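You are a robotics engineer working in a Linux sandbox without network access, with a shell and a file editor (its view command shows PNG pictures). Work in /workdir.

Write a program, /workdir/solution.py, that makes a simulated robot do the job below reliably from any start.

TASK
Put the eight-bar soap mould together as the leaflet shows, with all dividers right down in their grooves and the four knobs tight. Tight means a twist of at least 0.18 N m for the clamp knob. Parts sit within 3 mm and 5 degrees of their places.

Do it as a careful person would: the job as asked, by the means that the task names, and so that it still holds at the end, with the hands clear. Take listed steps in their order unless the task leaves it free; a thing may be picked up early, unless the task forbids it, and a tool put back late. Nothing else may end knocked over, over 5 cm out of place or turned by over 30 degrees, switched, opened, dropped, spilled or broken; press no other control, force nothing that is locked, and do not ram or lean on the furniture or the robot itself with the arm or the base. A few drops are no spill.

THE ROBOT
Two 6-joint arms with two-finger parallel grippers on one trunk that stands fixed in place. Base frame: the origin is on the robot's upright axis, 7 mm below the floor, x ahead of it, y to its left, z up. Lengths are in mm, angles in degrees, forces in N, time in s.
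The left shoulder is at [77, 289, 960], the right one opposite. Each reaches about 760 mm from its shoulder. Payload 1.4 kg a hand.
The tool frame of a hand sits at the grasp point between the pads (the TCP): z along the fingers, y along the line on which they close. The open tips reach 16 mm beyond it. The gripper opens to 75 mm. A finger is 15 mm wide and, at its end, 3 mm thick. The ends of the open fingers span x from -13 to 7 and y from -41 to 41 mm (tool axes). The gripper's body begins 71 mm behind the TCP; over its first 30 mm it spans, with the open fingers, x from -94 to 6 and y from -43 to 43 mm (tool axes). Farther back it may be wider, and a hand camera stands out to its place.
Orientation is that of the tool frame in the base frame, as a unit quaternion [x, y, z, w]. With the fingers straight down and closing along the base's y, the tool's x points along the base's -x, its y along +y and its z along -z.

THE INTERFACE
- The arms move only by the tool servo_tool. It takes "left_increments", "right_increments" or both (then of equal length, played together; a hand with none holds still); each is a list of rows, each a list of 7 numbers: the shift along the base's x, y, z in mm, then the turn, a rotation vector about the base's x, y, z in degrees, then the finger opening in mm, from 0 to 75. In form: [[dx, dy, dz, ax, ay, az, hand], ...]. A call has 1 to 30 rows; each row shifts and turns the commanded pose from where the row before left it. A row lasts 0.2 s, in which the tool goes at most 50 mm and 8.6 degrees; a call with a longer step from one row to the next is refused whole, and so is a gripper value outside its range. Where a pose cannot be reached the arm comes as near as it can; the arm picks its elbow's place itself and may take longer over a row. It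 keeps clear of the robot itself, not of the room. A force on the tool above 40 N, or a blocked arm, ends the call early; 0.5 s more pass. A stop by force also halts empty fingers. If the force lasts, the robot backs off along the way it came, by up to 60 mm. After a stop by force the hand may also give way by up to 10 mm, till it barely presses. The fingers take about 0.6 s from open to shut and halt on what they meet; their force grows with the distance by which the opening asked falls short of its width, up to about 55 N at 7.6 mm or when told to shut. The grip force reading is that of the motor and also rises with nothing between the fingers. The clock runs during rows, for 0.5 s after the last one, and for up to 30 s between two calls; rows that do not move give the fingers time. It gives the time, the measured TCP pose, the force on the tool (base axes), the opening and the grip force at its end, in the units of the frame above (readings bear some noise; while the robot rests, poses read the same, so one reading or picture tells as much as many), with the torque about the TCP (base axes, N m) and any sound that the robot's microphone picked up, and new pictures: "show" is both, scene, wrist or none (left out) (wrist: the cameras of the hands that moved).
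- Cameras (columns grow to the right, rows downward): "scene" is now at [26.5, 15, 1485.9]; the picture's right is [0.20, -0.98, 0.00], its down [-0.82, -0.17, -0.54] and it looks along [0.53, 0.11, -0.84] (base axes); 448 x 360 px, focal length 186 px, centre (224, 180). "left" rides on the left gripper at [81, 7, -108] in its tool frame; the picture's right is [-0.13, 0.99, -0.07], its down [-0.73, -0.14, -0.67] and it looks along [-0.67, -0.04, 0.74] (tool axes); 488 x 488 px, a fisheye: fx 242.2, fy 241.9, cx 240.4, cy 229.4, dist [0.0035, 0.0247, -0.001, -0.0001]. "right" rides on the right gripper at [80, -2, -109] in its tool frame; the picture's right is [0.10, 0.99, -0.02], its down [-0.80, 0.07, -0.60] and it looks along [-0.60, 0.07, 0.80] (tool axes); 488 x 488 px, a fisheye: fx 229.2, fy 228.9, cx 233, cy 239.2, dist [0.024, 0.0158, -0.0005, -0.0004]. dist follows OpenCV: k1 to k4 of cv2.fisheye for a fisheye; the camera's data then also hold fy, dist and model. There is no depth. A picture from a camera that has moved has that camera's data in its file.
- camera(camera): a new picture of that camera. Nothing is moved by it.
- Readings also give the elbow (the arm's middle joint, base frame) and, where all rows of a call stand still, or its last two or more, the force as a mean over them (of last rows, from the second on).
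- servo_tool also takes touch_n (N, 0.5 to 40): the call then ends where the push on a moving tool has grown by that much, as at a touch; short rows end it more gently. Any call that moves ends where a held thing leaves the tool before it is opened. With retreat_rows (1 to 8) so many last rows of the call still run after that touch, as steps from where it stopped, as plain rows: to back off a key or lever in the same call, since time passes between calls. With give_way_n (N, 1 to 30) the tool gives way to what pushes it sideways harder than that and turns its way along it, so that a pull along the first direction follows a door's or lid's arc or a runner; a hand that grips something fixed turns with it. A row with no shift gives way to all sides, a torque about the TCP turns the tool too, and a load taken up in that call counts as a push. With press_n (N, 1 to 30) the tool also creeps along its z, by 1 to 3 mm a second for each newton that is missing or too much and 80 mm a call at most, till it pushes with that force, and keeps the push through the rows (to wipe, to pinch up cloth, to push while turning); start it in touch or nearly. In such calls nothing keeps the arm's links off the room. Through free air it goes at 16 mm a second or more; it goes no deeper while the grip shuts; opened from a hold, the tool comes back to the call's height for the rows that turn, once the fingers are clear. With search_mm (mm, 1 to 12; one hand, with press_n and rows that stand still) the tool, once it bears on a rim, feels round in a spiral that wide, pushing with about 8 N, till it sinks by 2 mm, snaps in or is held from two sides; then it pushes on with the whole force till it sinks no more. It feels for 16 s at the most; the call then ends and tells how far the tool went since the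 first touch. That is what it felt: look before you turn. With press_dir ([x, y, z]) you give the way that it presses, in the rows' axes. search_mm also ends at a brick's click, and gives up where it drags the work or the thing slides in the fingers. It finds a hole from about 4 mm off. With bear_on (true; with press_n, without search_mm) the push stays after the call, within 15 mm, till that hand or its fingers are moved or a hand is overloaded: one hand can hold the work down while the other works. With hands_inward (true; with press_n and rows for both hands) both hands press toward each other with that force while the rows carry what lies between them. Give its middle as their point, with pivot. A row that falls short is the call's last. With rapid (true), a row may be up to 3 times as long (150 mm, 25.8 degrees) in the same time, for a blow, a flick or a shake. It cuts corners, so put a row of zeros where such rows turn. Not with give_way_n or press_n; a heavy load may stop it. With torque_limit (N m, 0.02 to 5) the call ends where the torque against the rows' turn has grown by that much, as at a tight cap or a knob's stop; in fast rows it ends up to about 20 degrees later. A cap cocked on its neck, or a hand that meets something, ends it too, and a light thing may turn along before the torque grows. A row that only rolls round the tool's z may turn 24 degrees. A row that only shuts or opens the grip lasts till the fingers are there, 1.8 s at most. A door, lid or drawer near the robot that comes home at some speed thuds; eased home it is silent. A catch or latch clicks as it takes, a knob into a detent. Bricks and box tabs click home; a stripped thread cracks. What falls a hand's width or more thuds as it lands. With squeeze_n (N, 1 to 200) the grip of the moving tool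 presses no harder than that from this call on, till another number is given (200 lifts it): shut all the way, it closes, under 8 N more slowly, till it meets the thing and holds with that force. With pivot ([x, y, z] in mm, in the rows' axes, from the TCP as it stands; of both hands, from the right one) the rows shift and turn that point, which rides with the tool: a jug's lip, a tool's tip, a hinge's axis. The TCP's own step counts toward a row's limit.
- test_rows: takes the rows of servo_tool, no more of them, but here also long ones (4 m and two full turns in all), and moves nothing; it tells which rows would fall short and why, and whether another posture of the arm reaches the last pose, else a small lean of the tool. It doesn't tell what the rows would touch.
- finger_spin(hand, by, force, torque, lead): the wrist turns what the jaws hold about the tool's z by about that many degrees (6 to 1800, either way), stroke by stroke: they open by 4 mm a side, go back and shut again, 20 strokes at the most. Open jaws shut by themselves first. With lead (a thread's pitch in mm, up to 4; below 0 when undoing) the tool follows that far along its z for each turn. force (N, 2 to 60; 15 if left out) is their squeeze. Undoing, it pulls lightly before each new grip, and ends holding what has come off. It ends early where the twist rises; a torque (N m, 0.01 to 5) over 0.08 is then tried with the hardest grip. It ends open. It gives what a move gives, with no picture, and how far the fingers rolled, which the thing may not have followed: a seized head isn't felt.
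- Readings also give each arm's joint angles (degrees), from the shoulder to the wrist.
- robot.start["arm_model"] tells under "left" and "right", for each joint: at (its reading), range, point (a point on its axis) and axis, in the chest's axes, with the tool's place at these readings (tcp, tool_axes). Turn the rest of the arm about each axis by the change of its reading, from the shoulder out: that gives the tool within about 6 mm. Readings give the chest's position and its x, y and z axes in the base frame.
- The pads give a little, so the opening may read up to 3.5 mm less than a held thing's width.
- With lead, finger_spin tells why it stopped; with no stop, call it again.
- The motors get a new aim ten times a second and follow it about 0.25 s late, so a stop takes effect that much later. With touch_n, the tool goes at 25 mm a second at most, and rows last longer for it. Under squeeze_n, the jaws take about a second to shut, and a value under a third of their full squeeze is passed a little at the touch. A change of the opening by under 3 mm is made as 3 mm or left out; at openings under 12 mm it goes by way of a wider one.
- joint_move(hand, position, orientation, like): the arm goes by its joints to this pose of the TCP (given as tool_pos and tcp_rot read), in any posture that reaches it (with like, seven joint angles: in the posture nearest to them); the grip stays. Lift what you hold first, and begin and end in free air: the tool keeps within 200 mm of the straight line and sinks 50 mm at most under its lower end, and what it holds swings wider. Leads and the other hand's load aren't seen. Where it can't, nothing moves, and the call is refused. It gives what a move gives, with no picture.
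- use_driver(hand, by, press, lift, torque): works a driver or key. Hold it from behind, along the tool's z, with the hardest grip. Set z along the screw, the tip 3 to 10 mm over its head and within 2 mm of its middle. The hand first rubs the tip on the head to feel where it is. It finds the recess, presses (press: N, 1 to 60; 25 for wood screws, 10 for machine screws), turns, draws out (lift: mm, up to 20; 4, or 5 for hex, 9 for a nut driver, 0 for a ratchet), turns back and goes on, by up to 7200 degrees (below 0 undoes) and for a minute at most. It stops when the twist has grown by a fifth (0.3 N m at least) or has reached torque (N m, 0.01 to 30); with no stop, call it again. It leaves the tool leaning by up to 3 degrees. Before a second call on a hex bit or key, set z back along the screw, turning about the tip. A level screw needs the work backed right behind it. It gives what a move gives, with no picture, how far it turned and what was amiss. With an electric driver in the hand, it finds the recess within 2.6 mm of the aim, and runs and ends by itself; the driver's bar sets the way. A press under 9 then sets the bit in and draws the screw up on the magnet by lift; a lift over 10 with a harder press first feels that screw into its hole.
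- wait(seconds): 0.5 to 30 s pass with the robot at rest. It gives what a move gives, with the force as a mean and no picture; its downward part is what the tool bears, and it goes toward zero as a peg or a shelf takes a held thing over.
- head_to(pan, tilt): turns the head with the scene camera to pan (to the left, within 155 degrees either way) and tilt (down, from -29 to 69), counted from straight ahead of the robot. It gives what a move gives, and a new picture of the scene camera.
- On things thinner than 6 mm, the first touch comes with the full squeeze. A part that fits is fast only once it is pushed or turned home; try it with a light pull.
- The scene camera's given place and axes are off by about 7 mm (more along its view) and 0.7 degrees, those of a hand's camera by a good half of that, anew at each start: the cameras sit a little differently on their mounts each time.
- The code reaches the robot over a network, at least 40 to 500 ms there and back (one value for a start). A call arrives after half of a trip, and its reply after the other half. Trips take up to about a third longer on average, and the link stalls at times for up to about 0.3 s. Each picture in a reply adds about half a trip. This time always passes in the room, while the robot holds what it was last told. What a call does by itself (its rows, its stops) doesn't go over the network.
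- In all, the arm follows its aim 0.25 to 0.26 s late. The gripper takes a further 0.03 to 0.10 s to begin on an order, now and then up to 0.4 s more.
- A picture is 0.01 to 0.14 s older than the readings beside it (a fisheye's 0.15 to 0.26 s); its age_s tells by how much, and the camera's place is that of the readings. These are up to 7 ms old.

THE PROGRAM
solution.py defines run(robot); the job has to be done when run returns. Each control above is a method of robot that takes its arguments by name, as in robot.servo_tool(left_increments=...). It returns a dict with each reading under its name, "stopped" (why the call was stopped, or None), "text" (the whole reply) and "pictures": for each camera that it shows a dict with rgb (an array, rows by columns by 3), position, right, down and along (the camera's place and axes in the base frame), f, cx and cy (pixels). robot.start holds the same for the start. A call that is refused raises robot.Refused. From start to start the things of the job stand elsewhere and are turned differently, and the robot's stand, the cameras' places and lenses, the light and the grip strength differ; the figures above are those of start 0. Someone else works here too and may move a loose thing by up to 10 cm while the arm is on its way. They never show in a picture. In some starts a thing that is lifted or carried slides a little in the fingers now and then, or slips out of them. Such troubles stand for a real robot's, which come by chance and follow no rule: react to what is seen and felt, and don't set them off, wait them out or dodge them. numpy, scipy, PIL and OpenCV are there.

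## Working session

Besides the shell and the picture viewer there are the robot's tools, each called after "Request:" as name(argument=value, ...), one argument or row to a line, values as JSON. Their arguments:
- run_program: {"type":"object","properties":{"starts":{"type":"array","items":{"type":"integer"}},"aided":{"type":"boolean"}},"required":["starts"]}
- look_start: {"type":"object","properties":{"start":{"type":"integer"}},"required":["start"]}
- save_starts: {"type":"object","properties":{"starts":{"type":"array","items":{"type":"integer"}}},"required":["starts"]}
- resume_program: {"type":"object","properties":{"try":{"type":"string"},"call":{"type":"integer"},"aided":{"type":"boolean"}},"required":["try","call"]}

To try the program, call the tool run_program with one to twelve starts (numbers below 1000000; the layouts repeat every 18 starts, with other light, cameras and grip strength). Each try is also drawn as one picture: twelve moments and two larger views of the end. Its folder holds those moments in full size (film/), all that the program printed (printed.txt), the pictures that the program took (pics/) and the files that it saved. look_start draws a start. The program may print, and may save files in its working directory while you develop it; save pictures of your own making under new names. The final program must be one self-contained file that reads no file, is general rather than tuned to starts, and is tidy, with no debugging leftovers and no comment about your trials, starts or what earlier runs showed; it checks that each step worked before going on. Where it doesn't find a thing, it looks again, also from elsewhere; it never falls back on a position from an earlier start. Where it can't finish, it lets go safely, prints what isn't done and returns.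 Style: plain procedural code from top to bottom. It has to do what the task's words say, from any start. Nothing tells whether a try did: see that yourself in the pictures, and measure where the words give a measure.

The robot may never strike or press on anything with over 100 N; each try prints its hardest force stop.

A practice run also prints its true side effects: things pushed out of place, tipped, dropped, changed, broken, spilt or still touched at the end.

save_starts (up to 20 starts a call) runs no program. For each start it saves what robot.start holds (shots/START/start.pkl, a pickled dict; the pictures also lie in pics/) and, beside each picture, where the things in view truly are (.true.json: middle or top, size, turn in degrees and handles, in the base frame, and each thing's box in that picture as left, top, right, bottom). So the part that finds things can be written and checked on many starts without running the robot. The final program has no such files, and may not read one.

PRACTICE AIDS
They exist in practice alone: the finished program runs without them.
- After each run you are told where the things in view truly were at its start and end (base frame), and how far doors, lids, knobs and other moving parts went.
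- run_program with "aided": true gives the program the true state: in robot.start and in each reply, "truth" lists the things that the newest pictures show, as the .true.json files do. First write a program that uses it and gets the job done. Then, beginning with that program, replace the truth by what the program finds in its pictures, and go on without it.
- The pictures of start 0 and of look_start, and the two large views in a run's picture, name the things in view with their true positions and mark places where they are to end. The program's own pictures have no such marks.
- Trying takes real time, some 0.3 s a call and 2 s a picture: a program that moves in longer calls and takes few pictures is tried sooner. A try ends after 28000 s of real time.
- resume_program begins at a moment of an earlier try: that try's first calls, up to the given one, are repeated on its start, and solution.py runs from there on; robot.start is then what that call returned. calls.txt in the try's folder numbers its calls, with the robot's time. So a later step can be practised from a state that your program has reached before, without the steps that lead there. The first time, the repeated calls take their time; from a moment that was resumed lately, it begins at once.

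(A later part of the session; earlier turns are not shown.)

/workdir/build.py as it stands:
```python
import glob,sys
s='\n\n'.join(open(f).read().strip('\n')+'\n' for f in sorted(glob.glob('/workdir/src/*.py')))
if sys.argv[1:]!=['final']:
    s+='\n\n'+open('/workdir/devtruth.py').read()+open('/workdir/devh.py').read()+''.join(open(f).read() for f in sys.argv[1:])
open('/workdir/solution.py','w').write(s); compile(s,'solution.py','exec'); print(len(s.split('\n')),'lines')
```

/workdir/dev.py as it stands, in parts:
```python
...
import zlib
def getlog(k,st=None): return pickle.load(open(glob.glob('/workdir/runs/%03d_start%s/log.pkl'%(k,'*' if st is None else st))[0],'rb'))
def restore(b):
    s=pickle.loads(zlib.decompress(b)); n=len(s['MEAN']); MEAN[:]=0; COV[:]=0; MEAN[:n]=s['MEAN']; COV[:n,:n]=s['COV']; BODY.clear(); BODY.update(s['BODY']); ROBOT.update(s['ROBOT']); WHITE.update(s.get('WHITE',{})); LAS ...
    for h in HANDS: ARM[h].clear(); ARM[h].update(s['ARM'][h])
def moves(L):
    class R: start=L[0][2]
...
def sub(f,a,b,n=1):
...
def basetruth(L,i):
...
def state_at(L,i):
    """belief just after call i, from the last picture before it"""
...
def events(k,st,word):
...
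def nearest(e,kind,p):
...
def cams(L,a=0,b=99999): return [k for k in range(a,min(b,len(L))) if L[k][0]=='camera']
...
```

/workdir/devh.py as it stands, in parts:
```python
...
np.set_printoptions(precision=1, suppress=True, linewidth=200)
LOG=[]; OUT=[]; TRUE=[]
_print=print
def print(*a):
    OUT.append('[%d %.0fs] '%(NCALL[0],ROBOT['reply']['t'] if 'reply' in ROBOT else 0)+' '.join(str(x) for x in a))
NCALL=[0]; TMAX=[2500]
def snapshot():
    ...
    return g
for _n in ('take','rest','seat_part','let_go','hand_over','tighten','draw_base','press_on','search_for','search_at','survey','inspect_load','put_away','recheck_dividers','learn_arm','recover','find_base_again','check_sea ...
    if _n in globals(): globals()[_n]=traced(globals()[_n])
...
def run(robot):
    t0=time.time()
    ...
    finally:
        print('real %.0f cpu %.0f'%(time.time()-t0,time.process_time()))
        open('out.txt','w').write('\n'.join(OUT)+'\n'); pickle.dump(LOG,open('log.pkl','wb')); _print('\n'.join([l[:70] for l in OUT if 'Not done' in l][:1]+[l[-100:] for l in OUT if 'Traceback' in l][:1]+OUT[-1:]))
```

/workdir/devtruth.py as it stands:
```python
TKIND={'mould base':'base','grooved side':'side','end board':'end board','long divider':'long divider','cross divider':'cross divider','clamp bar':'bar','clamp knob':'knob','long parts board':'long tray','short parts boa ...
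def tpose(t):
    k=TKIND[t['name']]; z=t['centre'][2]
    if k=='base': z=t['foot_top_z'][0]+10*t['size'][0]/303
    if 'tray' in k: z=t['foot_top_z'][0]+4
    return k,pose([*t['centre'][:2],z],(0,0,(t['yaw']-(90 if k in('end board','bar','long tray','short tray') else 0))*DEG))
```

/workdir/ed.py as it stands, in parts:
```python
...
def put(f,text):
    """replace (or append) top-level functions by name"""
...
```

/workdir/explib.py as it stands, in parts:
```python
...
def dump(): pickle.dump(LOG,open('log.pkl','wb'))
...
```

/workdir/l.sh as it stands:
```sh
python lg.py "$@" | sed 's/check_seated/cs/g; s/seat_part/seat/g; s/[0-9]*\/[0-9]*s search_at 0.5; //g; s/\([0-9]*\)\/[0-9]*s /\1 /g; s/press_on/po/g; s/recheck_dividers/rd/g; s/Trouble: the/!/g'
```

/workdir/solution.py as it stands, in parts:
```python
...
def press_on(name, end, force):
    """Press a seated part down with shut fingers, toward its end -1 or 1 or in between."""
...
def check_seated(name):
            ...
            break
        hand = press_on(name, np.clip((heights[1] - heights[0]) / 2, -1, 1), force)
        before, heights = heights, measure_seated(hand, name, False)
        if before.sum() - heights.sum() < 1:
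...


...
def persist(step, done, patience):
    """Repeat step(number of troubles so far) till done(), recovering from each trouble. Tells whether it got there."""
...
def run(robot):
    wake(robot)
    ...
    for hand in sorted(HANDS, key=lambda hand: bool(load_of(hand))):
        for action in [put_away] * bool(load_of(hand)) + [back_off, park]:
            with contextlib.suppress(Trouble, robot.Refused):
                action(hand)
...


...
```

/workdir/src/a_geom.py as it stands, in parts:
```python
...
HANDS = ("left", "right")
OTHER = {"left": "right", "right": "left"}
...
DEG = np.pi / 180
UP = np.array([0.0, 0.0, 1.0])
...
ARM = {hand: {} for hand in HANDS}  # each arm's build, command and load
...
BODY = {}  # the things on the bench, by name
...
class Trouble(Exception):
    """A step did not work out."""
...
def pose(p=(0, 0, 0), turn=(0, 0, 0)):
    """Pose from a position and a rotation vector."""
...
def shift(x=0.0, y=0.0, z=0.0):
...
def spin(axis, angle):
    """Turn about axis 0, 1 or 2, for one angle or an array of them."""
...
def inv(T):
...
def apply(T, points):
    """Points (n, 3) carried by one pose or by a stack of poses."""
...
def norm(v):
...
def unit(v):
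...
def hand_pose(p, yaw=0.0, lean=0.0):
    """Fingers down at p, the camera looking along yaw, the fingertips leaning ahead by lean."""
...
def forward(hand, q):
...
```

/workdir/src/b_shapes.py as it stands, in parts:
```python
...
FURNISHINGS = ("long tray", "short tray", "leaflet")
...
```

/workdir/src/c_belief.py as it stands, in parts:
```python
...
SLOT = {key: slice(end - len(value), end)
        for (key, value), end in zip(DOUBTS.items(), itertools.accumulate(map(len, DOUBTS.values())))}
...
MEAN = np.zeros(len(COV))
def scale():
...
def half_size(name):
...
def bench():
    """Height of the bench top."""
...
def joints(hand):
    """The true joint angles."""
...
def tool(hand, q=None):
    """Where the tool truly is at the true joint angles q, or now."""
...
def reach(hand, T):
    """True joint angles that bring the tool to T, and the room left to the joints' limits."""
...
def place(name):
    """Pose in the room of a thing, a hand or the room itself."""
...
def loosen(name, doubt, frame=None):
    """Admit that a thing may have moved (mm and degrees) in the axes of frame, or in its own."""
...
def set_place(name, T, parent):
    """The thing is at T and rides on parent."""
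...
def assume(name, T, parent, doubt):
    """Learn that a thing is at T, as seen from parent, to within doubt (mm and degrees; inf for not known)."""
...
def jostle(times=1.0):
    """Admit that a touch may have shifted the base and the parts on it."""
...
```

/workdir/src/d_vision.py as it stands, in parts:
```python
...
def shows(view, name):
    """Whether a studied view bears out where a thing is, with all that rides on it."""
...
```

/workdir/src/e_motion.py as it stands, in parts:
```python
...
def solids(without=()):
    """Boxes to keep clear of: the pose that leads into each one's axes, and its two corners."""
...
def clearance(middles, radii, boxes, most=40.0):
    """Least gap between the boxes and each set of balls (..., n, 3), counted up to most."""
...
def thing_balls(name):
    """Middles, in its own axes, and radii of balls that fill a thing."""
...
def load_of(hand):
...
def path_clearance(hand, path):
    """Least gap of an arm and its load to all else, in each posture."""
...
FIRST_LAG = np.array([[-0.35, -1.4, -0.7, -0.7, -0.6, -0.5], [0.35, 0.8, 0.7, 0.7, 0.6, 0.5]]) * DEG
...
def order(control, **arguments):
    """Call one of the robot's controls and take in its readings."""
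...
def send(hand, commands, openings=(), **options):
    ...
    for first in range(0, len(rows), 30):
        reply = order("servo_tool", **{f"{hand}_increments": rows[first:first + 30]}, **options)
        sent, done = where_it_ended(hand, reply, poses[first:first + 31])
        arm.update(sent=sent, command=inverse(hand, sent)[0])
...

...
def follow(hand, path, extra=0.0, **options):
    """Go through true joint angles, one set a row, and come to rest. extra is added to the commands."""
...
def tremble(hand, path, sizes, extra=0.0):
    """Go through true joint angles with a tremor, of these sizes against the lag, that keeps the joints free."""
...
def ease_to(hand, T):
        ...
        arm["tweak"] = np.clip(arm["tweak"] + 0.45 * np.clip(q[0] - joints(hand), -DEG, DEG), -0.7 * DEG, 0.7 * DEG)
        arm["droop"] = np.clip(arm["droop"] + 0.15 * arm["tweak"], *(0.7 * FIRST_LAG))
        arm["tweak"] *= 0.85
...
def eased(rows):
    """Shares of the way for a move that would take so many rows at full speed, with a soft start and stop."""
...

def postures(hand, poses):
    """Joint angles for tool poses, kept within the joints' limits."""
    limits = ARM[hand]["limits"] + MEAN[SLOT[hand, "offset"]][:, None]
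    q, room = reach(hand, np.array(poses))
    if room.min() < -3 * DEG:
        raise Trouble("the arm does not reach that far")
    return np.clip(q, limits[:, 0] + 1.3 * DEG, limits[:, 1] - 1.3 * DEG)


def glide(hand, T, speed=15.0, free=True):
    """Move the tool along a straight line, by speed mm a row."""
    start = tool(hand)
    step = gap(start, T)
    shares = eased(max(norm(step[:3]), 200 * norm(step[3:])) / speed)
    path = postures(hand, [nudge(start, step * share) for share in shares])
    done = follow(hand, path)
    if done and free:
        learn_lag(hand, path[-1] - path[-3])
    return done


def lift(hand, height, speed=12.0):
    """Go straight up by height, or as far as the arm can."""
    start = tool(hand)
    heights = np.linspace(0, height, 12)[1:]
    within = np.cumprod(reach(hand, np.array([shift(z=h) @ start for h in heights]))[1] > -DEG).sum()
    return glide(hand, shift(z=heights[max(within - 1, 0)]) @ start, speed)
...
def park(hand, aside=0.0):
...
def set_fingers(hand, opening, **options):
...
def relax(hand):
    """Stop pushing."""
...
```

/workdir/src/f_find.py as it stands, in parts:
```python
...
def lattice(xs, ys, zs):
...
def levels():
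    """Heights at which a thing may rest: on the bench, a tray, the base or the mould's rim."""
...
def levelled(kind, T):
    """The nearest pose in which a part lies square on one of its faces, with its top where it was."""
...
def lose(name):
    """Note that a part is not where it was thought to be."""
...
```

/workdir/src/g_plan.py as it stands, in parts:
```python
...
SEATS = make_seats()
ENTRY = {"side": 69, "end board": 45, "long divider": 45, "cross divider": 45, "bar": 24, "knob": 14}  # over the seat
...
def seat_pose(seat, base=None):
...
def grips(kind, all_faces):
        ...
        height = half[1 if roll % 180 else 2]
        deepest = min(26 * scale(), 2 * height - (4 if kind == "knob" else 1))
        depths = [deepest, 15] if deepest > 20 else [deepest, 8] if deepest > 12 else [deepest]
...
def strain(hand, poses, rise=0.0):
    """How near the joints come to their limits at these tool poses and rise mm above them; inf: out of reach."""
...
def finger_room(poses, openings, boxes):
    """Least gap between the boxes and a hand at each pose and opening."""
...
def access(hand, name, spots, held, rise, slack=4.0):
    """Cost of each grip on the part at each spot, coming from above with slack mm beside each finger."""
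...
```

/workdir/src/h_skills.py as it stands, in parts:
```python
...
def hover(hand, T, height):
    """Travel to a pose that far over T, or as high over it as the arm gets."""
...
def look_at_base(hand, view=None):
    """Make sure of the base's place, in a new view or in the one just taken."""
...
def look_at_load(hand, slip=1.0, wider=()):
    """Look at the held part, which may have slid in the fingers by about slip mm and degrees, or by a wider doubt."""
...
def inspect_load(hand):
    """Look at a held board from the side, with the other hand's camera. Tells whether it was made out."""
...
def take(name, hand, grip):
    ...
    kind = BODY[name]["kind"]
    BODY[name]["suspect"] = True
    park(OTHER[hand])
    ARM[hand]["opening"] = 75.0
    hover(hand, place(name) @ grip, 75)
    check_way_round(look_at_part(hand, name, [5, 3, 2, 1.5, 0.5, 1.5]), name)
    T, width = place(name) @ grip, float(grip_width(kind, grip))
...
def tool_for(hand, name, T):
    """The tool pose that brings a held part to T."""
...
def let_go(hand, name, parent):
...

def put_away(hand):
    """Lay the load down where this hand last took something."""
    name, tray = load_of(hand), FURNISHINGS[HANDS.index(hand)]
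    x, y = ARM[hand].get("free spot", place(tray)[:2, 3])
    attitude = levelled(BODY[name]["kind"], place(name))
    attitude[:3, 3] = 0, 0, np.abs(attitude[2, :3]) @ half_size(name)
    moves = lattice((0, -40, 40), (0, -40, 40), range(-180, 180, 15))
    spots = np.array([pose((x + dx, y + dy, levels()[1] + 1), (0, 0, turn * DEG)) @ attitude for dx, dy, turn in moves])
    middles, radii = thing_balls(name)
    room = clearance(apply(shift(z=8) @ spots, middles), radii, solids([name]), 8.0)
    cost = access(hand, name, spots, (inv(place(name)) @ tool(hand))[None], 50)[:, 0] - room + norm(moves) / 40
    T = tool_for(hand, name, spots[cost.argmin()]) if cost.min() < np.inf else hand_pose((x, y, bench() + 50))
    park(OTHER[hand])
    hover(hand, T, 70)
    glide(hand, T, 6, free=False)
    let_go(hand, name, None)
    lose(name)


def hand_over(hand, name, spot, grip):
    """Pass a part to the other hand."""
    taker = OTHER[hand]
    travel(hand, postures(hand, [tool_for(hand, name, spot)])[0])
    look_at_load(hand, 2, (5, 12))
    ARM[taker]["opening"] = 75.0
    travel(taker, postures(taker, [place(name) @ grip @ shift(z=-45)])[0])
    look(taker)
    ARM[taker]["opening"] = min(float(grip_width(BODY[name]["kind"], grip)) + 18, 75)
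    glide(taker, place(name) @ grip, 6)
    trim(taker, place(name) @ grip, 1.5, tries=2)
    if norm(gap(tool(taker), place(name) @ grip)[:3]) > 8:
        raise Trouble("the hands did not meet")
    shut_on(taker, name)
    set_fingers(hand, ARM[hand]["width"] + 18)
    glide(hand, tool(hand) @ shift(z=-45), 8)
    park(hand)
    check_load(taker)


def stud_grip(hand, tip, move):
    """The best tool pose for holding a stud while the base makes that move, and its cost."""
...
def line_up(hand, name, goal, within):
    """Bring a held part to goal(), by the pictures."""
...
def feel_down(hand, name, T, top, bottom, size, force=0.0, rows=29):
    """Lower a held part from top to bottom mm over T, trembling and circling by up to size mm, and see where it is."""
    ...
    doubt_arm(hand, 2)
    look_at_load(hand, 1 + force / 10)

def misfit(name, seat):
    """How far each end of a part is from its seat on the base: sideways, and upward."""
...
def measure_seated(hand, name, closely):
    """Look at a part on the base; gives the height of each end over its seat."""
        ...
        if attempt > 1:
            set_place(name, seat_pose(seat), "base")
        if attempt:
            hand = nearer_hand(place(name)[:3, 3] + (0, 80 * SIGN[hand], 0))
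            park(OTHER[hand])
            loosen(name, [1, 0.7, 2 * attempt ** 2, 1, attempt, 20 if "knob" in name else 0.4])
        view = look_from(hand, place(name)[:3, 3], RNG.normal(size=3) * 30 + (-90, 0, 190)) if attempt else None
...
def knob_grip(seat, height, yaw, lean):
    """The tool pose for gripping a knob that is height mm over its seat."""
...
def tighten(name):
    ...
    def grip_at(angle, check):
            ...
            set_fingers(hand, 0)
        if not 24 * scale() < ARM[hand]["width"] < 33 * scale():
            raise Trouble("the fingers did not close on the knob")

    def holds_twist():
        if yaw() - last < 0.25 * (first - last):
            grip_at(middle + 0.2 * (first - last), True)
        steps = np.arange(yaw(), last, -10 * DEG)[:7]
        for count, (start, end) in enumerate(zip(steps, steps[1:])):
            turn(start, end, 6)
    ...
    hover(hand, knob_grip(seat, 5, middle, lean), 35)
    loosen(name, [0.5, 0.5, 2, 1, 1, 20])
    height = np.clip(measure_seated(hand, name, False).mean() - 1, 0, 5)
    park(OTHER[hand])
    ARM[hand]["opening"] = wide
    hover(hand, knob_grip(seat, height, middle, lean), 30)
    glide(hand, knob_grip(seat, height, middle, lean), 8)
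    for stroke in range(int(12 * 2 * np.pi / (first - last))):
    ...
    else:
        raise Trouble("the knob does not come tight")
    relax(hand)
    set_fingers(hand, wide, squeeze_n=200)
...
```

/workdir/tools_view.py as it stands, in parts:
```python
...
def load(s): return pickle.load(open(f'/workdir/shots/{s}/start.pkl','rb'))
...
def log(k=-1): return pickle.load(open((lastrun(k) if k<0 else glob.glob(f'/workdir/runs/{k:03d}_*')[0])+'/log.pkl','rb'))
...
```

View /workdir/tmp/a.png

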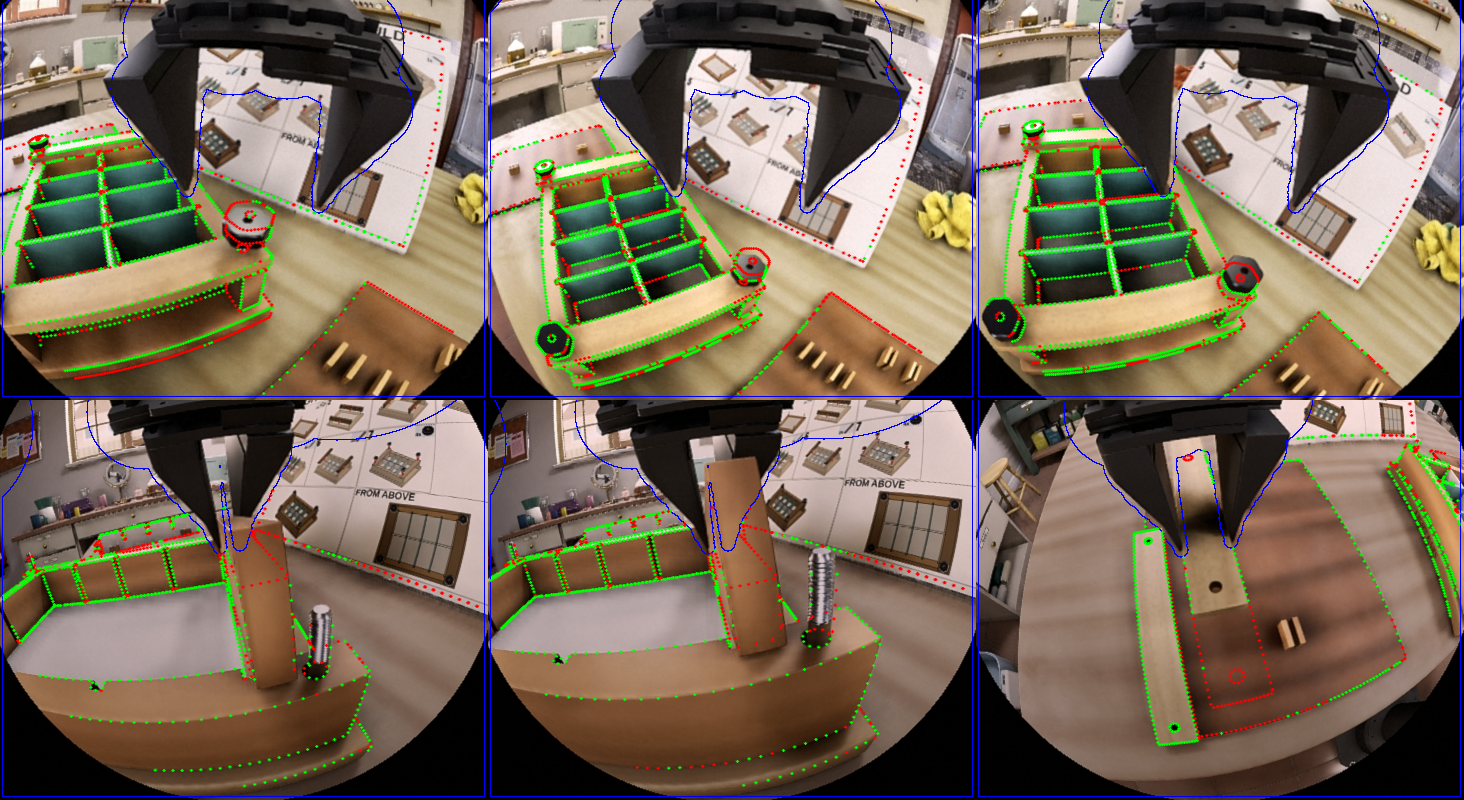

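```bash
cd /workdir && sed -n '/^def knob_guesses/,/^def colours/p' src/f_find.py; sed -n '/^def colour_fit/,/^def unhidden/p' src/f_find.py; sed -n '/^def match/,/^def glare/p' src/d_vision.py; sed -n '/^def backed/,/^def edge_maps/p' src/d_vision.py
```

```text
def knob_guesses(views, around, height, most):
    """Poses for knobs at the round spots, about that high over the bench, that have no colour of their own."""
    spots, total, count = level_grid(around, 2.0, bench() + height), 0, 0.3
    for view in views:
        found, shown = colours(view, spots)
        red, green, blue = np.moveaxis(found, -1, 0)
        plain = shown & (red < 1.1 * blue + 4) & (green < 1.15 * red)
        total, count = total + plain * np.clip((260 - blue) / 180, 0, 1), count + shown
    roundness = cv2.GaussianBlur(total / count, (0, 0), 3.5) - 1.5 * cv2.GaussianBlur(total / count, (0, 0), 11)
    peaks = (roundness == ndimage.maximum_filter(roundness, 15)) & (roundness > 0.1) & (count > 2)
    poses = np.array([pose(spot) for spot in spots[peaks][np.argsort(-roundness[peaks])]]).reshape(-1, 4, 4)
    tilts = [spin(2, k * np.pi / 3) @ spin(0, 42 * DEG) for k in range(6)]
    tilts += [spin(2, k * np.pi / 3) @ spin(0, np.pi / 2) for k in range(3)]
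    others, guesses = list(layout(FURNISHINGS).values()), []
    clear = room_for("knob", shift(z=12) @ poses) & (apply(inv(place("leaflet")), poses[:, :3, 3])[:, 1] < -5)
    for T in poses[clear][:most]:
        T = polish(views, "knob", T, [4, 4, 7, 1.5, 1.5, 20])
        guesses.append(T)
        if evidence(views, "knob", T, others) < 0.65:
            guesses += [polish(views, "knob", T @ shift(z=3.5) @ tilt @ shift(z=-3.5), [3, 3, 3, 12, 14, 15])
                        for tilt in tilts]
    return guesses


def room_for(kind, poses):
    """Which poses of a part keep its core out of the things that are known."""
    core = lattice(np.linspace(-0.9, 0.9, 9), [0], [0]) * SHAPE[kind]["half"] * scale()
    return clearance(apply(poses, core), SHAPE[kind]["half"].min() * scale(), solids(FURNISHINGS), 5.0) > -2.5


def polish(views, kind, T, doubt):
    """The pose, within doubt of T, at which a thing best fits some views."""
    others = list(layout(FURNISHINGS).values())
    sightings = [(view, in_room(seen_edges(view, kind, T, others), T)) for view in views]
    sightings = [sighting for sighting in sightings if len(sighting[1]) > 8]
    spread = np.kron(np.diag([1, DEG]), T[:3, :3]) * doubt
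    return nudge(T, best_step(sightings, T[:3, 3], spread, 900)) if sightings else T


def evidence(views, kind, T, others):
    """How well the views back a thing's edges: those along it, the few across it and those in its worst fifth."""
    edges = [seen_edges(view, kind, T, others) for view in views]
    hits = np.concatenate([backed(view, in_room(local, T)) for view, local in zip(views, edges)])
    edges = np.vstack(edges)
    if kind == "knob" or not len(edges):
        return hits.sum() / (len(hits) + 5)
    across, weights = np.abs(edges[:, 3]) < 0.7, prominence(edges[:, 1:3] @ T[:3, 1:3].T)
    fifths = np.round(edges[:, 0] / SHAPE[kind]["half"][0] * 2.49)
    shares = [(hits[part] @ weights[part] + 1) / (weights[part].sum() + 3)
              for part in (across, ~across, *(fifths == k for k in range(-2, 3)))]
    return (shares[0] + shares[1] + min(shares[2:])) / 3


def missing(kind):
    return [name for name in NAMES[kind] if name not in BODY]


def find_parts(views, around, kinds, wild):
    """Take note of the missing parts of these kinds that the kept views show, the surest ones first."""
    at_mould = norm(around[:2] - place("base")[:2, 3]) < 190
    guesses = [(kind, polish(views, kind, shift(z=share * ENTRY[kind]) @ seat_pose(seat),
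                             [1, 1, ENTRY[kind] / 5, 1, 2, 20 if kind == "knob" else 0.4]))
               for kind in kinds if at_mould for seat in free_seats(kind) for share in (0.1, 0.6)]
    for first, least in enumerate(np.linspace(0.66, 0.52, len(views))):
        turned = views[first:] + views[:first]
        for view in views:
            aim(view)
        rays = straight_edges(turned[0], around)
        for kind in filter(missing, kinds):
            if kind != "knob":
                guesses += [(kind, T) for T in board_guesses(turned, rays, kind, wild, len(missing(kind)) + 2)]
        guesses = accept(views, guesses, least)
        for height in (20, 78)[:1 + at_mould]:
            if "knob" in kinds and missing("knob") and first % 2:
                found = knob_guesses(views, around, height, len(missing("knob")) + 1)
                accept(views, [("knob", T) for T in found], least - 0.1)


def accept(views, guesses, least):
    """Take note of the guesses that the views back at least so well; gives those that are still open."""
    tried = []
    while True:
        others = list(layout(FURNISHINGS).values())
        guesses = [(kind, T) for kind, T in guesses if missing(kind) and room_for(kind, T)]
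        merits = [evidence(views, kind, T, others) - min(tilt(kind, T), 0.08) for kind, T in guesses]
        if max(merits, default=0) < least - 0.15:
            return tried + [guess for guess, merit in zip(guesses, merits) if merit > 0.35]
        kind, T = guesses.pop(int(np.argmax(merits)))
        name, mean, cov = missing(kind)[0], MEAN.copy(), COV.copy()
        if enrol(views, name, kind, right_way_round(views, kind, T, others)[0]) < least + min(tilt(kind, T), 0.06):
            tried.append((kind, T))
            forget(name)
            MEAN[:], COV[:] = mean, cov
            for view in views:
                aim(view)


def enrol(views, name, kind, T):
    """Take note of a part at T, fit it to the kept views and tell how well they back it."""
    add_thing(name, kind, T, [1.5, 1, 1.5, 2, 0.7, 0.4] if kind != "knob" else [1, 1, 1.5, 1.5, 1.5, 6], "base")
    for view in views:
        match(view, [name], name, 0.35)
    for view in views:
        aim(view)
    return evidence(views, kind, place(name), list(layout([name, *FURNISHINGS]).values()))


def colours(view, points):
def colour_fit(view, kind, poses):
    """For each pose, the share of a board that shows in its own colour: teal, white or that of wood."""
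    inside = lattice(np.linspace(-0.92, 0.92, 10), [0], [0]) + np.outer([1, -1] * 5, (0, 0.4, 0.4))
    points = apply(poses, inside * SHAPE[kind]["half"] * scale())
    points[..., 2] += 0.5 * (np.abs(poses[..., 2, 1:3]) @ SHAPE[kind]["half"][1:])[..., None]
    found, shown = colours(view, points)
    red, green, blue = np.moveaxis(found, -1, 0)
    if kind == "cross divider":
        right = green > 1.08 * red
    elif kind == "long divider":
        right = (red < 1.2 * blue) & (green < 1.15 * red)
    else:
        right = red > 1.12 * blue
    return np.where(shown, right, 0.55).mean(-1)


def unhidden(view, points, things):
def match(view, names, leader, least):
    """Fit things that move with leader to a view; the fit is kept if that share of their edges is backed."""
    prior, fits = MEAN.copy(), []
    for attempt in range(3):
        MEAN[:] = prior
        aim(view)
        things, blur = visible_things(view, names), 0.0
        if things:
            edges = np.vstack([in_room(local, place(name)) for name, local in things.items()])
            blur = blur_of(view, place_slope(leader) - view_slope(view), edges)
        if blur > 0.8:
            snap(view, leader, edges, 1200 if blur < 25 else 3600)
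            things = visible_things(view, names)
        if things:
            after = settle(view, things, prior)
            hits = {name: backed(view, in_room(local, place(name))) for name, local in things.items()}
            share = sum(hit.sum() for hit in hits.values()) / (sum(map(len, hits.values())) + 8)
            fits.append((share, MEAN.copy(), after, hits))
        if blur < 3 or (fits and fits[-1][0] > 0.75):
            break
    share, mean, after, hits = max(fits, key=lambda fit: fit[0], default=(0, prior, COV, {}))
    view["backing"].update({name: (hit.mean(), len(hit)) for name, hit in hits.items()})
    MEAN[:], COV[:] = (mean, after) if share >= least else (prior, COV)
    aim(view)
    return share >= least


def study(view):
    """Learn from a fresh view: first from the things whose places are well known, then from each of the others."""
    things = visible_things(view, [name for name in BODY if name not in FURNISHINGS])
    leaders = [name for name in BODY if BODY[name]["parent"] != "base" and set(family(name)) & set(things)]
    leaders.sort(key=lambda name: -sum(len(things.get(member, ())) for member in family(name)))
    standing = [name for name in leaders if BODY[name]["parent"] is None]
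    edges = {name: np.vstack([in_room(things[member], place(member)) for member in family(name) if member in things])
             for name in standing}
    slopes = {name: place_slope(name) for name in standing}
    groups = [[anchor] + [name for name in standing if name != anchor
                          and blur_of(view, slopes[name] - slopes[anchor], edges[name]) < 1.2]
              for anchor in standing[:3]]
    steady = max(groups, key=lambda group: sum(len(edges[name]) for name in group), default=[])
    if steady and not match(view, [member for name in steady for member in family(name)], steady[0], 0.48):
        steady = []
    for name in leaders:
        if name not in steady and sum(len(things.get(member, ())) for member in family(name)) >= 20:
            match(view, family(name), name, enough(name))
    return view


def glare(view, pixels):
def backed(view, edges):
    """Which edge samples in the room lie on an edge in the picture."""
    if not len(edges):
        return np.zeros(0, bool)
    pixels, normals, slope = edge_pixels(view, edges)
    miss, clear = nearest_edges(view, pixels, normals)
    return (clear > 0) & (np.abs(miss) < 0.6 + 0.25 * norm(slope) + 0.8 * glare(view, pixels))


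def edge_maps(view):
```

```bash
cd /workdir && sed -n '/^def read_arm_build/,$p' src/a_geom.py; sed -n '/^def reach/,/^def place(/p' src/c_belief.py; python - <<'E'
from dev import *
print(load(0)['arm_model']['left']['range'])
E
```

```text
def read_arm_build(hand, start):
    """Take link lengths and joint ranges from the robot's own description."""
    model = start["arm_model"][hand]
    points = np.array(model["point"])[JOINTS] + start["chest position"]
    points = np.vstack([points, np.add(model["tcp"], start["chest position"])])
    turns = unit(np.array(model["axis"])[JOINTS]) * ((ZERO - np.array(model["at"])[JOINTS]) * DEG)[:, None]
    for i in reversed(range(6)):
        points[i + 1:] = apply(pose(points[i], turns[i]), points[i + 1:] - points[i])
    root = np.r_[points[0, :2], points[1, 2]]
    wrist = np.r_[points[5, :2], points[4, 2]]
    chain = np.array([root, points[1], points[2], points[3], wrist, points[6]])
    links = np.diff(chain, axis=0) * [1, 0, 1]
    limits = (np.array(model["range"])[JOINTS] - ZERO[:, None]) * DEG
    stretched = -np.diff(np.arctan2(links[1:3, 0], links[1:3, 2]))[0]
    limits[2, 0] = max(limits[2, 0], stretched + 16 * DEG)
    ARM[hand].update(root=root, links=links, limits=limits)


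def arm_frames(hand, q):
    """Frames at the shoulder, the elbow, both wrist joints and the tool."""
    q, links = np.asarray(q), ARM[hand]["links"]
    shoulder = pose(ARM[hand]["root"]) @ spin(2, q[..., 0]) @ pose(links[0]) @ spin(1, q[..., 1])
    elbow = shoulder @ pose(links[1]) @ spin(1, q[..., 2])
    knuckle = elbow @ pose(links[2]) @ spin(1, q[..., 3])
    wrist = knuckle @ pose(links[3]) @ spin(0, q[..., 4])
    return shoulder, elbow, knuckle, wrist, wrist @ spin(2, q[..., 5]) @ pose(links[4], (0, np.pi, 0))


def forward(hand, q):
    return arm_frames(hand, q)[-1]


def inverse(hand, T):
    """Joint angles for tool poses, and the room left to the nearest limit (below 0: out of reach)."""
    arm = ARM[hand]
    links = arm["links"]
    x, z = T[..., :3, 0], T[..., :3, 2]
    wrist = T[..., :3, 3] + x * links[4, 0] + z * links[4, 2] - arm["root"]
    ahead = unit(wrist * [1, 1, 0])
    side = np.cross(UP, ahead)
    axis5 = unit(np.cross(z, side))
    pitch = np.arctan2(-axis5[..., 2], np.sum(axis5 * ahead, -1))
    out = norm(wrist[..., :2]) - links[0, 0] - links[3, 2] * np.sin(pitch)
    high = wrist[..., 2] - links[3, 2] * np.cos(pitch)
    upper, fore = norm(links[1]), norm(links[2])
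    cosine = (out ** 2 + high ** 2 - upper ** 2 - fore ** 2) / (2 * upper * fore)
    bend = np.arccos(np.clip(cosine, -1, 1))
    q2 = np.arctan2(out, high) - np.arctan2(fore * np.sin(bend), upper + fore * np.cos(bend))
    rest2, rest3 = np.arctan2(links[1:3, 0], links[1:3, 2])
    q2, q3 = q2 - rest2, bend - rest3 + rest2
    q = np.stack([np.arctan2(ahead[..., 1], ahead[..., 0]), q2, q3, pitch - q2 - q3,
                  np.arcsin(np.clip(np.sum(z * side, -1), -1, 1)),
                  np.arctan2(np.sum(np.cross(axis5, x) * z, -1), -np.sum(axis5 * x, -1))], -1)
    return q, joint_room(hand, q) - np.maximum(cosine - 1, 0)


def joint_room(hand, q):
    limits = ARM[hand]["limits"]
    return np.minimum(q - limits[:, 0], limits[:, 1] - q).min(-1)
def reach(hand, T):
    """True joint angles that bring the tool to T, and the room left to the joints' limits."""
    q, room = inverse(hand, pose(-MEAN[SLOT[hand, "stand"]]) @ T)
    return q, np.minimum(room + 2 * DEG, joint_room(hand, q - MEAN[SLOT[hand, "offset"]]))


def place(name):
[[-148.0, 173.0], [-88.0, 118.0], [0.0, 0.0], [2.0, 175.0], [-88.0, 88.0], [2.0, 178.0], [-118.0, 118.0]]
```

```bash
cd /workdir && python - <<'E'
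from ed import *
sub('e','''        reply = order("servo_tool", **{f"{hand}_increments": rows[first:first + 30]}, **options)
''','''        idle = ARM[OTHER[hand]]["read"]
        reply = order("servo_tool", **{f"{hand}_increments": rows[first:first + 30]}, **options)
        if reply["stopped"]:  # a stop also sets the other arm's command to where that arm is
            ARM[OTHER[hand]].update(sent=forward(OTHER[hand], idle), command=idle)
''')
put('e','''
def postures(hand, poses):
    """Joint angles for tool poses, kept within the joints' limits."""
    limits = ARM[hand]["limits"] + MEAN[SLOT[hand, "offset"]][:, None]
    q = reach(hand, np.array(poses))[0]
    q += np.outer(np.maximum(limits[2, 0] + 3 * DEG - q[:, 2], 0), (0, -0.49, 1, -0.51, 0, 0))
    within = np.clip(q, limits[:, 0] + 1.3 * DEG, limits[:, 1] - 1.3 * DEG)
    if np.abs(within - q).max() > 5 * DEG or norm((tool(hand, within) - poses)[:, :3, 3]).max() > 15:
        raise Trouble("the arm does not reach that far")
    return within


def back_off(hand):
    """Get a hand clear of whatever it is close to: upward, back along its fingers or by raising the arm."""
    relax(hand)
    if path_clearance(hand, joints(hand)[None])[0] > 20:
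        return
    if not load_of(hand):
        set_fingers(hand, ARM[hand]["width"] + 12, squeeze_n=200)
    start, shares = tool(hand), eased(7)
    ways = [(-5, joints(hand) + np.outer(shares, (0, -8, 0, 0, 0, 0)) * DEG)]
    for merit, way in ((8, UP), (0, unit(UP - start[:3, 2])), (0, -start[:3, 2])):
        with contextlib.suppress(Trouble):
            ways.append((merit, postures(hand, [pose(60 * share * way) @ start for share in shares])))
    follow(hand, max(ways, key=lambda way: way[0] + path_clearance(hand, way[1]).mean())[1])
''')
sub('e','''np.clip(arm["droop"] + 0.15 * arm["tweak"], *(0.7 * FIRST_LAG))''','''np.clip(arm["droop"] + 0.15 * arm["tweak"], *(1.5 * FIRST_LAG))''')
sub('g','''deepest = min(26 * scale(), 2 * height''','''deepest = min((26 if kind == "side" else 24) * scale(), 2 * height''')
put('h','''
def put_away(hand):
    """Lay the load down where this hand last took something, or else by the tray on its side."""
    name, tray = load_of(hand), place(FURNISHINGS[HANDS.index(hand)])[:2, 3]
    attitude = levelled(BODY[name]["kind"], place(name))
    attitude[:3, 3] = 0, 0, np.abs(attitude[2, :3]) @ half_size(name)
    moves, (middles, radii) = lattice((0, -40, 40), (0, -40, 40), range(-180, 180, 15)), thing_balls(name)
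    out = tray - ARM[hand]["root"][:2]
    T = hand_pose((*(tray - 50 * unit(out)), bench() + 50), np.arctan2(out[1], out[0]), 15 * DEG)
    for x, y in (tray, ARM[hand].get("free spot", tray)):
        spots = np.array([pose((x + dx, y + dy, levels()[1] + 1), (0, 0, a * DEG)) @ attitude for dx, dy, a in moves])
        room = clearance(apply(shift(z=8) @ spots, middles), radii, solids([name]), 8.0)
        cost = access(hand, name, spots, (inv(place(name)) @ tool(hand))[None], 50)[:, 0] - room + norm(moves) / 40
        if cost.min() < np.inf:
            T = tool_for(hand, name, spots[cost.argmin()])
    park(OTHER[hand])
    hover(hand, T, 70)
    glide(hand, T, 6, free=False)
    let_go(hand, name, None)
    lose(name)


def has_entered(name, seat):
    """Whether a part is on its studs or in its grooves with both ends."""
    kind, (aside, heights) = BODY[name]["kind"], misfit(name, seat)
    depths = ENTRY[kind] * scale() - heights
    return aside.max() < (7.5 if kind == "knob" else 4.5) and depths.min() > 3 and depths.mean() > 4.5


def wriggle_in(hand, name, T):
    """Feel a board into its seat from T, at the seat's mouth. Tells whether it has entered."""
    seat, entry = BODY[name]["seat"], ENTRY[BODY[name]["kind"]] * scale()
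    on_base = inv(place("base")) @ T
    for top, size, force in ((3, 2.0, 0), (-5, 3.5, 2), (-6, 1.5, 6)):
        if force < 5 or misfit(name, seat)[1].max() < entry - 1:
            feel_down(hand, name, place("base") @ on_base, top, -9, size, force)
        if has_entered(name, seat):
            return True
    return False


def dab_on(hand, name, T, radius):
    """Set a knob down at T and at spots that far round it, till it sinks onto its stud. Tells whether it has."""
    seat, ahead = BODY[name]["seat"], unit(np.cross(tool(hand)[:3, 1], UP))
    feel_down(hand, name, T, 3, -9, 2.0)
    for degrees in (180, 0, 90, 270, 135, 315, 225, 45):
        if has_entered(name, seat):
            break
        spot = pose(radius * spin(2, degrees * DEG)[:3, :3] @ ahead) @ T
        heights = np.r_[np.full(7, 6), np.linspace(5, -9, 12)]
        tremble(hand, postures(hand, [tool_for(hand, name, shift(z=z) @ spot) for z in heights]), np.linspace(1.6, 0.8, 19))
    return has_entered(name, seat)


def start_thread(hand, name):
    """Give a knob that has sunk onto its stud a first turn, as far as the hand gets with it."""
    middle, turns = place(name)[:3, 3], np.arange(1, 19) * -8 * DEG
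    poses = pose(middle - 2 * UP) @ spin(2, turns) @ pose(-middle) @ tool(hand)
    room = finger_room(shift(z=7) @ poses, np.full(len(poses), 42.0), solids([name]))
    count = np.cumprod((room > 1) & np.isfinite(strain(hand, poses, 30))).sum()
    if count:
        follow(hand, postures(hand, poses[:count]))


def seat_part(hand, name, spot):
    """Put a held part onto its studs or into its grooves, and push it home."""
    kind = BODY[name]["kind"]
    on_base, entry = inv(place("base")) @ spot, ENTRY[kind] * scale()
    seat = BODY[name]["seat"] = min(SEATS[kind], key=lambda other: norm((seat_pose(other) - spot)[:3, 3]))

    def over(height):
        return shift(z=height) @ place("base") @ on_base

    park(OTHER[hand])
    hover(hand, tool_for(hand, name, over(entry + 12)), 35)
    jostle()
    look_at_base(hand, look_at_load(hand, 2, (5, 12)))
    for attempt, radius in enumerate((2.8, 4.8, 2.0, 3.8)):
        glide(hand, tool_for(hand, name, over(entry + 8)), 8)
        if attempt == 2:
            inspect_load(hand)
        elif attempt:
            look_at_load(hand, 3, (6, 12))
        line_up(hand, name, lambda: over(entry + 6), 1.3)
        if dab_on(hand, name, over(entry), radius) if kind == "knob" else wriggle_in(hand, name, over(entry)):
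            break
    else:
        BODY[name]["failures"] = BODY[name].get("failures", 0) + 1
        raise Trouble(f"the {kind} did not go in")
    if kind == "knob":
        start_thread(hand, name)
    else:
        push_home(hand, name, over)
    let_go(hand, name, "base")


def push_home(hand, name, over):
    """Slide a held board that has entered down into its seat; over(height) is its pose that high over the seat."""
    kind, seat = BODY[name]["kind"], BODY[name]["seat"]
    entry = ENTRY[kind] * scale()
    feel_down(hand, name, over(0), entry - 8, -3, 0.5, 8 if "divider" in kind else 3, rows=int(9 + entry / 4))
    for force in (8, 14, 20):
        heights = misfit(name, seat)[1]
        if heights.mean() < 2.0 or np.ptp(heights) > 8:
            break
        feel_down(hand, name, over(0), heights.mean(), -1, 0.7, force, rows=14)


def knob_height(hand, name, expected):
    """How high a knob on its stud is over its seat, as far as a new picture tells; else as high as expected."""
    seat = BODY[name]["seat"]
    set_place(name, shift(z=expected) @ seat_pose(seat), "base")
    assume(name, place(name), "base", [0.3, 0.3, 0.3, 0.5, 0.5, np.inf])
    loosen(name, [0.3, 0.3, 2.5, 0.5, 0.5, 20])
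    jostle(2.0)
    return misfit(name, seat)[1].mean() if shows(look_at_base(hand), name) else expected
''')
sub('h','''    look_at_load(hand, 1 + force / 10)''','''    look_at_load(hand, 1 + force / 10, () if BODY[name]["kind"] == "knob" else (4, 10))''')
sub('h','''            grip_at(middle + 0.2 * (first - last), True)
''','''            grip_at(middle + 0.2 * (first - last), True)
        set_fingers(hand, 0, squeeze_n=200)
''')
sub('h','''        if not 24 * scale() < ARM[hand]["width"] < 33 * scale():
            raise Trouble("the fingers did not close on the knob")
''','''        if not 24 * scale() < ARM[hand]["width"] < 33 * scale():
            BODY[name]["suspect"] = True
            raise Trouble("the fingers did not close on the knob")
''')
sub('h','''    loosen(name, [0.5, 0.5, 2, 1, 1, 20])
    height = np.clip(measure_seated(hand, name, False).mean() - 1, 0, 5)
    park(OTHER[hand])
    ARM[hand]["opening"] = wide
    hover(hand, knob_grip(seat, height, middle, lean), 30)
''','''    height = np.clip(knob_height(hand, name, np.clip(misfit(name, seat)[1].mean(), 0, 5)) - 1, 0, 5)
    set_fingers(hand, wide)
''')
sub('h','''    park(OTHER[hand])
    ARM[hand]["opening"] = 75.0
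    hover(hand, knob_grip(seat, 5, middle, lean), 35)
''','''    if BODY[name].pop("suspect", False):
        measure_seated(hand, name, True)
    park(OTHER[hand])
    ARM[hand]["opening"] = 75.0
    hover(hand, knob_grip(seat, 5, middle, lean), 35)
''')
sub('h','''    else:
        raise Trouble("the knob does not come tight")''','''    else:
        BODY[name]["suspect"] = True
        raise Trouble("the knob does not come tight")''')
sub('h','''    set_place(name, seat_pose(seat), "base")
    loosen(name, [0.5, 0.5, 2.5, 1, 1, 20])
    jostle(2.0)
    if measure_seated(hand, name, False).mean() > 3:
''','''    if knob_height(hand, name, 0) > 3.5:
''')
# harness: stream the log to disk
sub('devh.py',"LOG=[]; OUT","""class Log:
    f=None
    def append(s,e):
        s.f=s.f or open('log.pkl','wb'); pickle.dump(e,s.f); s.f.flush()
LOG=Log(); OUT""")
sub('devh.py'," pickle.dump(LOG,open('log.pkl','wb'));","")
sub('devh.py',"TMAX=[2500]","TMAX=[3000]")
sub('dev.py',"""def getlog(k,st=None): return pickle.load(open(glob.glob('/workdir/runs/%03d_start%s/log.pkl'%(k,'*' if st is None else st))[0],'rb'))""","""def getlog(k,st=None):
    f=open(glob.glob('/workdir/runs/%03d_start%s/log.pkl'%(k,'*' if st is None else st))[0],'rb'); L=[]
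    try:
        while True: L.append(pickle.load(f))
    except (EOFError,pickle.UnpicklingError): return L[0] if isinstance(L[0],list) else L""")
E
grep -c "" src/h_skills.py; for s in 5 15 12; do ./l.sh 15 $s 430 1300 | tr ';' '\n' | grep -v "take\|seat [lr]" | tr '\n' ';' | cut -c1-1100; echo; done
```

```text
555
; 430 search_for cross divider; 461 cs X3; 487 cs B1; 488 po B1 -1.0 12.0; 522 cs B2; 523 po B2 1.0 12.0; 531 po B2 1.0 18.0; 540 rd 1.0; 568 tighten K1; 666 rd 1.0; 666 cs X1; 670 po X1 0.9 12.0; 681 po X1 -1.0 18.0; 713 tighten K2; 816 rd 1.0; 816 cs X1; 818 po X1 1.0 12.0; 827 po X1 -1.0 18.0; 836 po X1 1.0 24.0; 845 cs X3; 846 po X3 1.0 12.0; 855 po X3 -0.7 18.0; 887 tighten K4; 1020 rd 1.0; 1020 cs X1; 1022 po X1 -1.0 12.0; 1031 cs X2; 1032 cs X3; 1056 tighten K3; 1139 real 4791 cpu 132;

; 436 cs B2; 465 cs B1; 466 rd 1.0; 466 cs X1; 467 po X1 1.0 12.0; 475 po X1 -1.0 18.0; 504 tighten K2; 600 rd 1.0; 600 cs X1; 603 po X1 -0.5 12.0; 613 cs X2; 614 po X2 -1.0 12.0; 622 po X2 1.0 18.0; 631 po X2 -1.0 24.0; 640 cs X3; 641 po X3 1.0 12.0; 651 po X3 -0.8 18.0; 681 tighten K3; 770 rd 1.0; 793 tighten K4; 908 rd 1.0; 908 cs X1; 911 po X1 0.3 12.0; 942 tighten K1; 1009 real 4803 cpu 121;

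; 434 cs X3; 435 po X3 -1.0 12.0; 443 po X3 -1.0 18.0; 451 po X3 -1.0 24.0; 485 cs B1; 510 cs B2; 511 po B2 -0.0 12.0; 520 po B2 -0.9 18.0; 529 rd 1.0; 557 inspect_load l; 572 ! Kdid not go in; 594 inspect_load l; 610 ! Kdid not go in; 614 put_away l; 620 !re is no way to get a Kto its seat; 624 search_for knob; 657 tighten K1; 732 rd 1.0; 732 cs X2; 735 po X2 0.1 12.0; 743 cs X3; 746 po X3 -0.7 12.0; 754 po X3 0.5 18.0; 787 tighten K2; 894 ! Kdoes not come tight; 898 tighten K2; 931 rd 1.0; 953 tighten K3; 986 real 4501 cpu 129;
```

```bash
cd /workdir && cat > t_po.py <<'E'
from dev import *
k=int(sys.argv[1])
for st in map(int,sys.argv[2:]):
    L=getlog(k,st); o=[]
    for i,s in events(k,st,'press_on'):
        n=s.rsplit(' ',2)[0]
        if 'divider' not in n: continue
        j=[c for c in cams(L,i+1)][:2]
        if len(j)<2: continue
        r=[]
        for m in (i,j[1]):
            state_at(L,m); B,sc=basetruth(L,m); t=nearest(L[m],BODY[n]['kind'],place(n)[:3,3]); z0=B[2,3]+32.2*sc
            r.append('b%.1f,%.1f t%.0f,%.0f'%(*misfit(n,BODY[n]['seat'])[1],t['foot_top_z'][0]-z0+22*sc,t['foot_top_z'][1]-z0-22*sc) if t else '?')
        o.append('%s%s %s: %s > %s'%(n[0],n[-1],s.split()[-2],*r))
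    print(st,' | '.join(o))
E
python t_po.py 15 5 15 12 7
```

```text
5 lr 1.0: b-0.2,2.6 t0,1 > b-0.4,1.3 t0,1 | lr 0.8: b-0.5,1.3 t0,1 > b-0.9,1.3 t0,1 | c1 0.7: b0.7,2.0 t0,1 > b1.1,-1.2 t0,1 | c2 -0.9: b2.5,0.7 t1,1 > b0.8,1.1 t0,1 | c2 0.2: b0.8,1.1 t0,1 > b1.3,0.9 t0,1 | c3 -1.0: b27.3,11.8 t0,47 > b45.0,0.6 t1,45 | c3 -0.2: b4.8,4.4 t1,45 > b4.7,2.9 t1,46 | c3 -1.0: b8.9,5.9 t1,46 > b6.0,6.0 t1,45 | c1 0.9: b0.1,1.9 t1,3 > b3.1,-1.9 t0,3 | c1 -1.0: b3.1,-1.9 t0,3 > b0.2,1.3 t0,3 | c1 1.0: b1.0,3.0 t1,3 > b2.4,-0.8 t0,3 | c1 -1.0: b2.4,-0.8 t0,3 > b-0.9,2.3 t0,3 | c1 1.0: b-0.9,2.3 t0,3 > b1.5,-0.3 t0,2 | c3 1.0: b1.3,3.8 t2,4 > b2.8,1.4 t0,5 | c3 -0.7: b2.8,1.4 t0,5 > b0.9,1.0 t0,1 | c1 -1.0: b3.0,1.0 t1,2 > b0.3,0.8 t0,2
15 c1 1.0: b1.4,3.3 t2,5 > b4.3,-0.4 t1,5 | c1 -1.0: b4.3,-0.4 t1,5 > b-1.5,0.7 t1,1 | c1 -0.5: b1.4,0.4 t1,3 > b-0.4,1.9 t1,3 | c2 -1.0: b3.5,1.1 t2,5 > b-0.9,4.1 t1,6 | c2 1.0: b-0.9,4.1 t1,6 > b2.2,-0.8 t1,3 | c2 -1.0: b2.2,-0.8 t1,3 > b-0.9,-0.1 t1,1 | c3 1.0: b0.2,4.0 t1,5 > b2.3,0.6 t1,4 | c3 -0.8: b2.3,0.6 t1,4 > b-1.3,0.9 t1,1 | c1 0.3: b1.1,1.6 t1,3 > b0.1,0.8 t1,1
12 lr -1.0: b3.0,-1.3 t-0,1 > b1.1,-0.9 t-0,1 | lr -1.0: b1.2,-0.9 t-0,1 > b1.1,-1.4 t-0,0 | c2 1.0: b0.4,2.5 t-0,0 > b-1.2,0.8 t-0,0 | c1 1.0: b17.0,25.2 t18,25 > b15.1,10.4 t8,16 | c1 -1.0: b15.1,10.5 t8,16 > b3.2,9.4 t1,10 | c1 1.0: b3.1,9.6 t1,10 > b0.3,1.8 t-0,0 | c1 0.8: b0.3,1.8 t-0,0 > b0.6,1.2 t-0,0 | c3 -1.0: b5.5,0.1 t1,3 > b3.1,0.0 t-0,0 | c3 -1.0: b3.1,0.0 t-0,0 > b2.8,0.1 t-0,0 | c3 -1.0: b2.8,0.1 t-0,0 > b2.4,0.0 t-0,0 | c2 0.1: b2.3,2.5 t1,2 > b0.1,0.1 t-0,0 | c3 -0.7: b3.6,2.2 t1,2 > b0.9,1.8 t-0,2 | c3 0.5: b0.9,1.8 t-0,2 > b0.6,-0.5 t-0,0
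7 lr -1.0: b2.8,-0.1 t0,0 > b1.0,0.5 t0,0 | c1 0.5: b4.0,5.1 t1,3 > b0.4,-1.0 t0,0 | c2 -1.0: b2.6,-0.8 t0,0 > b-0.8,0.0 t0,0 | c3 1.0: b1.1,4.4 t1,2 > b2.4,1.0 t0,4 | c3 -0.7: b2.4,1.0 t0,4 > b0.2,-1.3 t0,0 | c3 -0.8: b2.1,0.7 t0,3 > b-1.2,1.2 t0,0 | c2 1.0: b0.4,2.5 t0,2 > b2.5,-0.2 t0,3 | c2 -1.0: b2.5,-0.2 t0,3 > b-0.1,2.1 t0,3 | c3 0.9: b0.9,2.7 t0,2 > b1.1,1.1 t0,3 | c1 0.5: b1.6,2.6 t1,2 > b2.7,-0.1 t0,2 | c1 -1.0: b2.7,-0.1 t0,2 > b0.6,2.7 t0,2 | c1 1.0: b0.6,2.7 t0,2 > b2.4,1.2 t0,1 | c2 1.0: b0.6,2.8 t0,2 > b2.1,1.0 t0,3 | c2 -0.5: b2.1,1.0 t0,3 > b-0.2,0.6 t0,0 | c1 -0.9: b1.5,-0.3 t0,1 > b0.6,0.3 t0,1 | c3 -0.4: b2.0,1.4 t0,2 > b-0.7,2.4 t0,2 | c3 1.0: b-0.7,2.4 t0,2 > b1.4,-0.2 t0,2
```

```bash
cd /workdir && python - <<'E'
from ed import *
sub('h','''        hand = press_on(name, np.clip((heights[1] - heights[0]) / 2, -1, 1), force)
''','''        rocks = "cross" in name and np.ptp(heights) < 8  # it then turns on the long divider like a seesaw
        hand = press_on(name, np.clip((heights[1] - heights[0]) / 2, -1, 1) * (0.25 if rocks else 1), force)
''')
sub('i','''        for action in [put_away] * bool(load_of(hand)) + [back_off, park]:
            with''','''        persist(lambda _: put_away(hand), lambda: not load_of(hand), 3)
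        for action in (back_off, park):
            with''')
sub('devh.py',"'feel_down','shut_on'","'feel_down','shut_on','dab_on','start_thread'")
E
python build.py && python -c "import ast;ast.parse(open('solution.py').read())" && python -m pyflakes solution.py 2>/dev/null | head; rm -rf runs/00[2-9]* runs/01[01]*
```

```text
2649 lines
```

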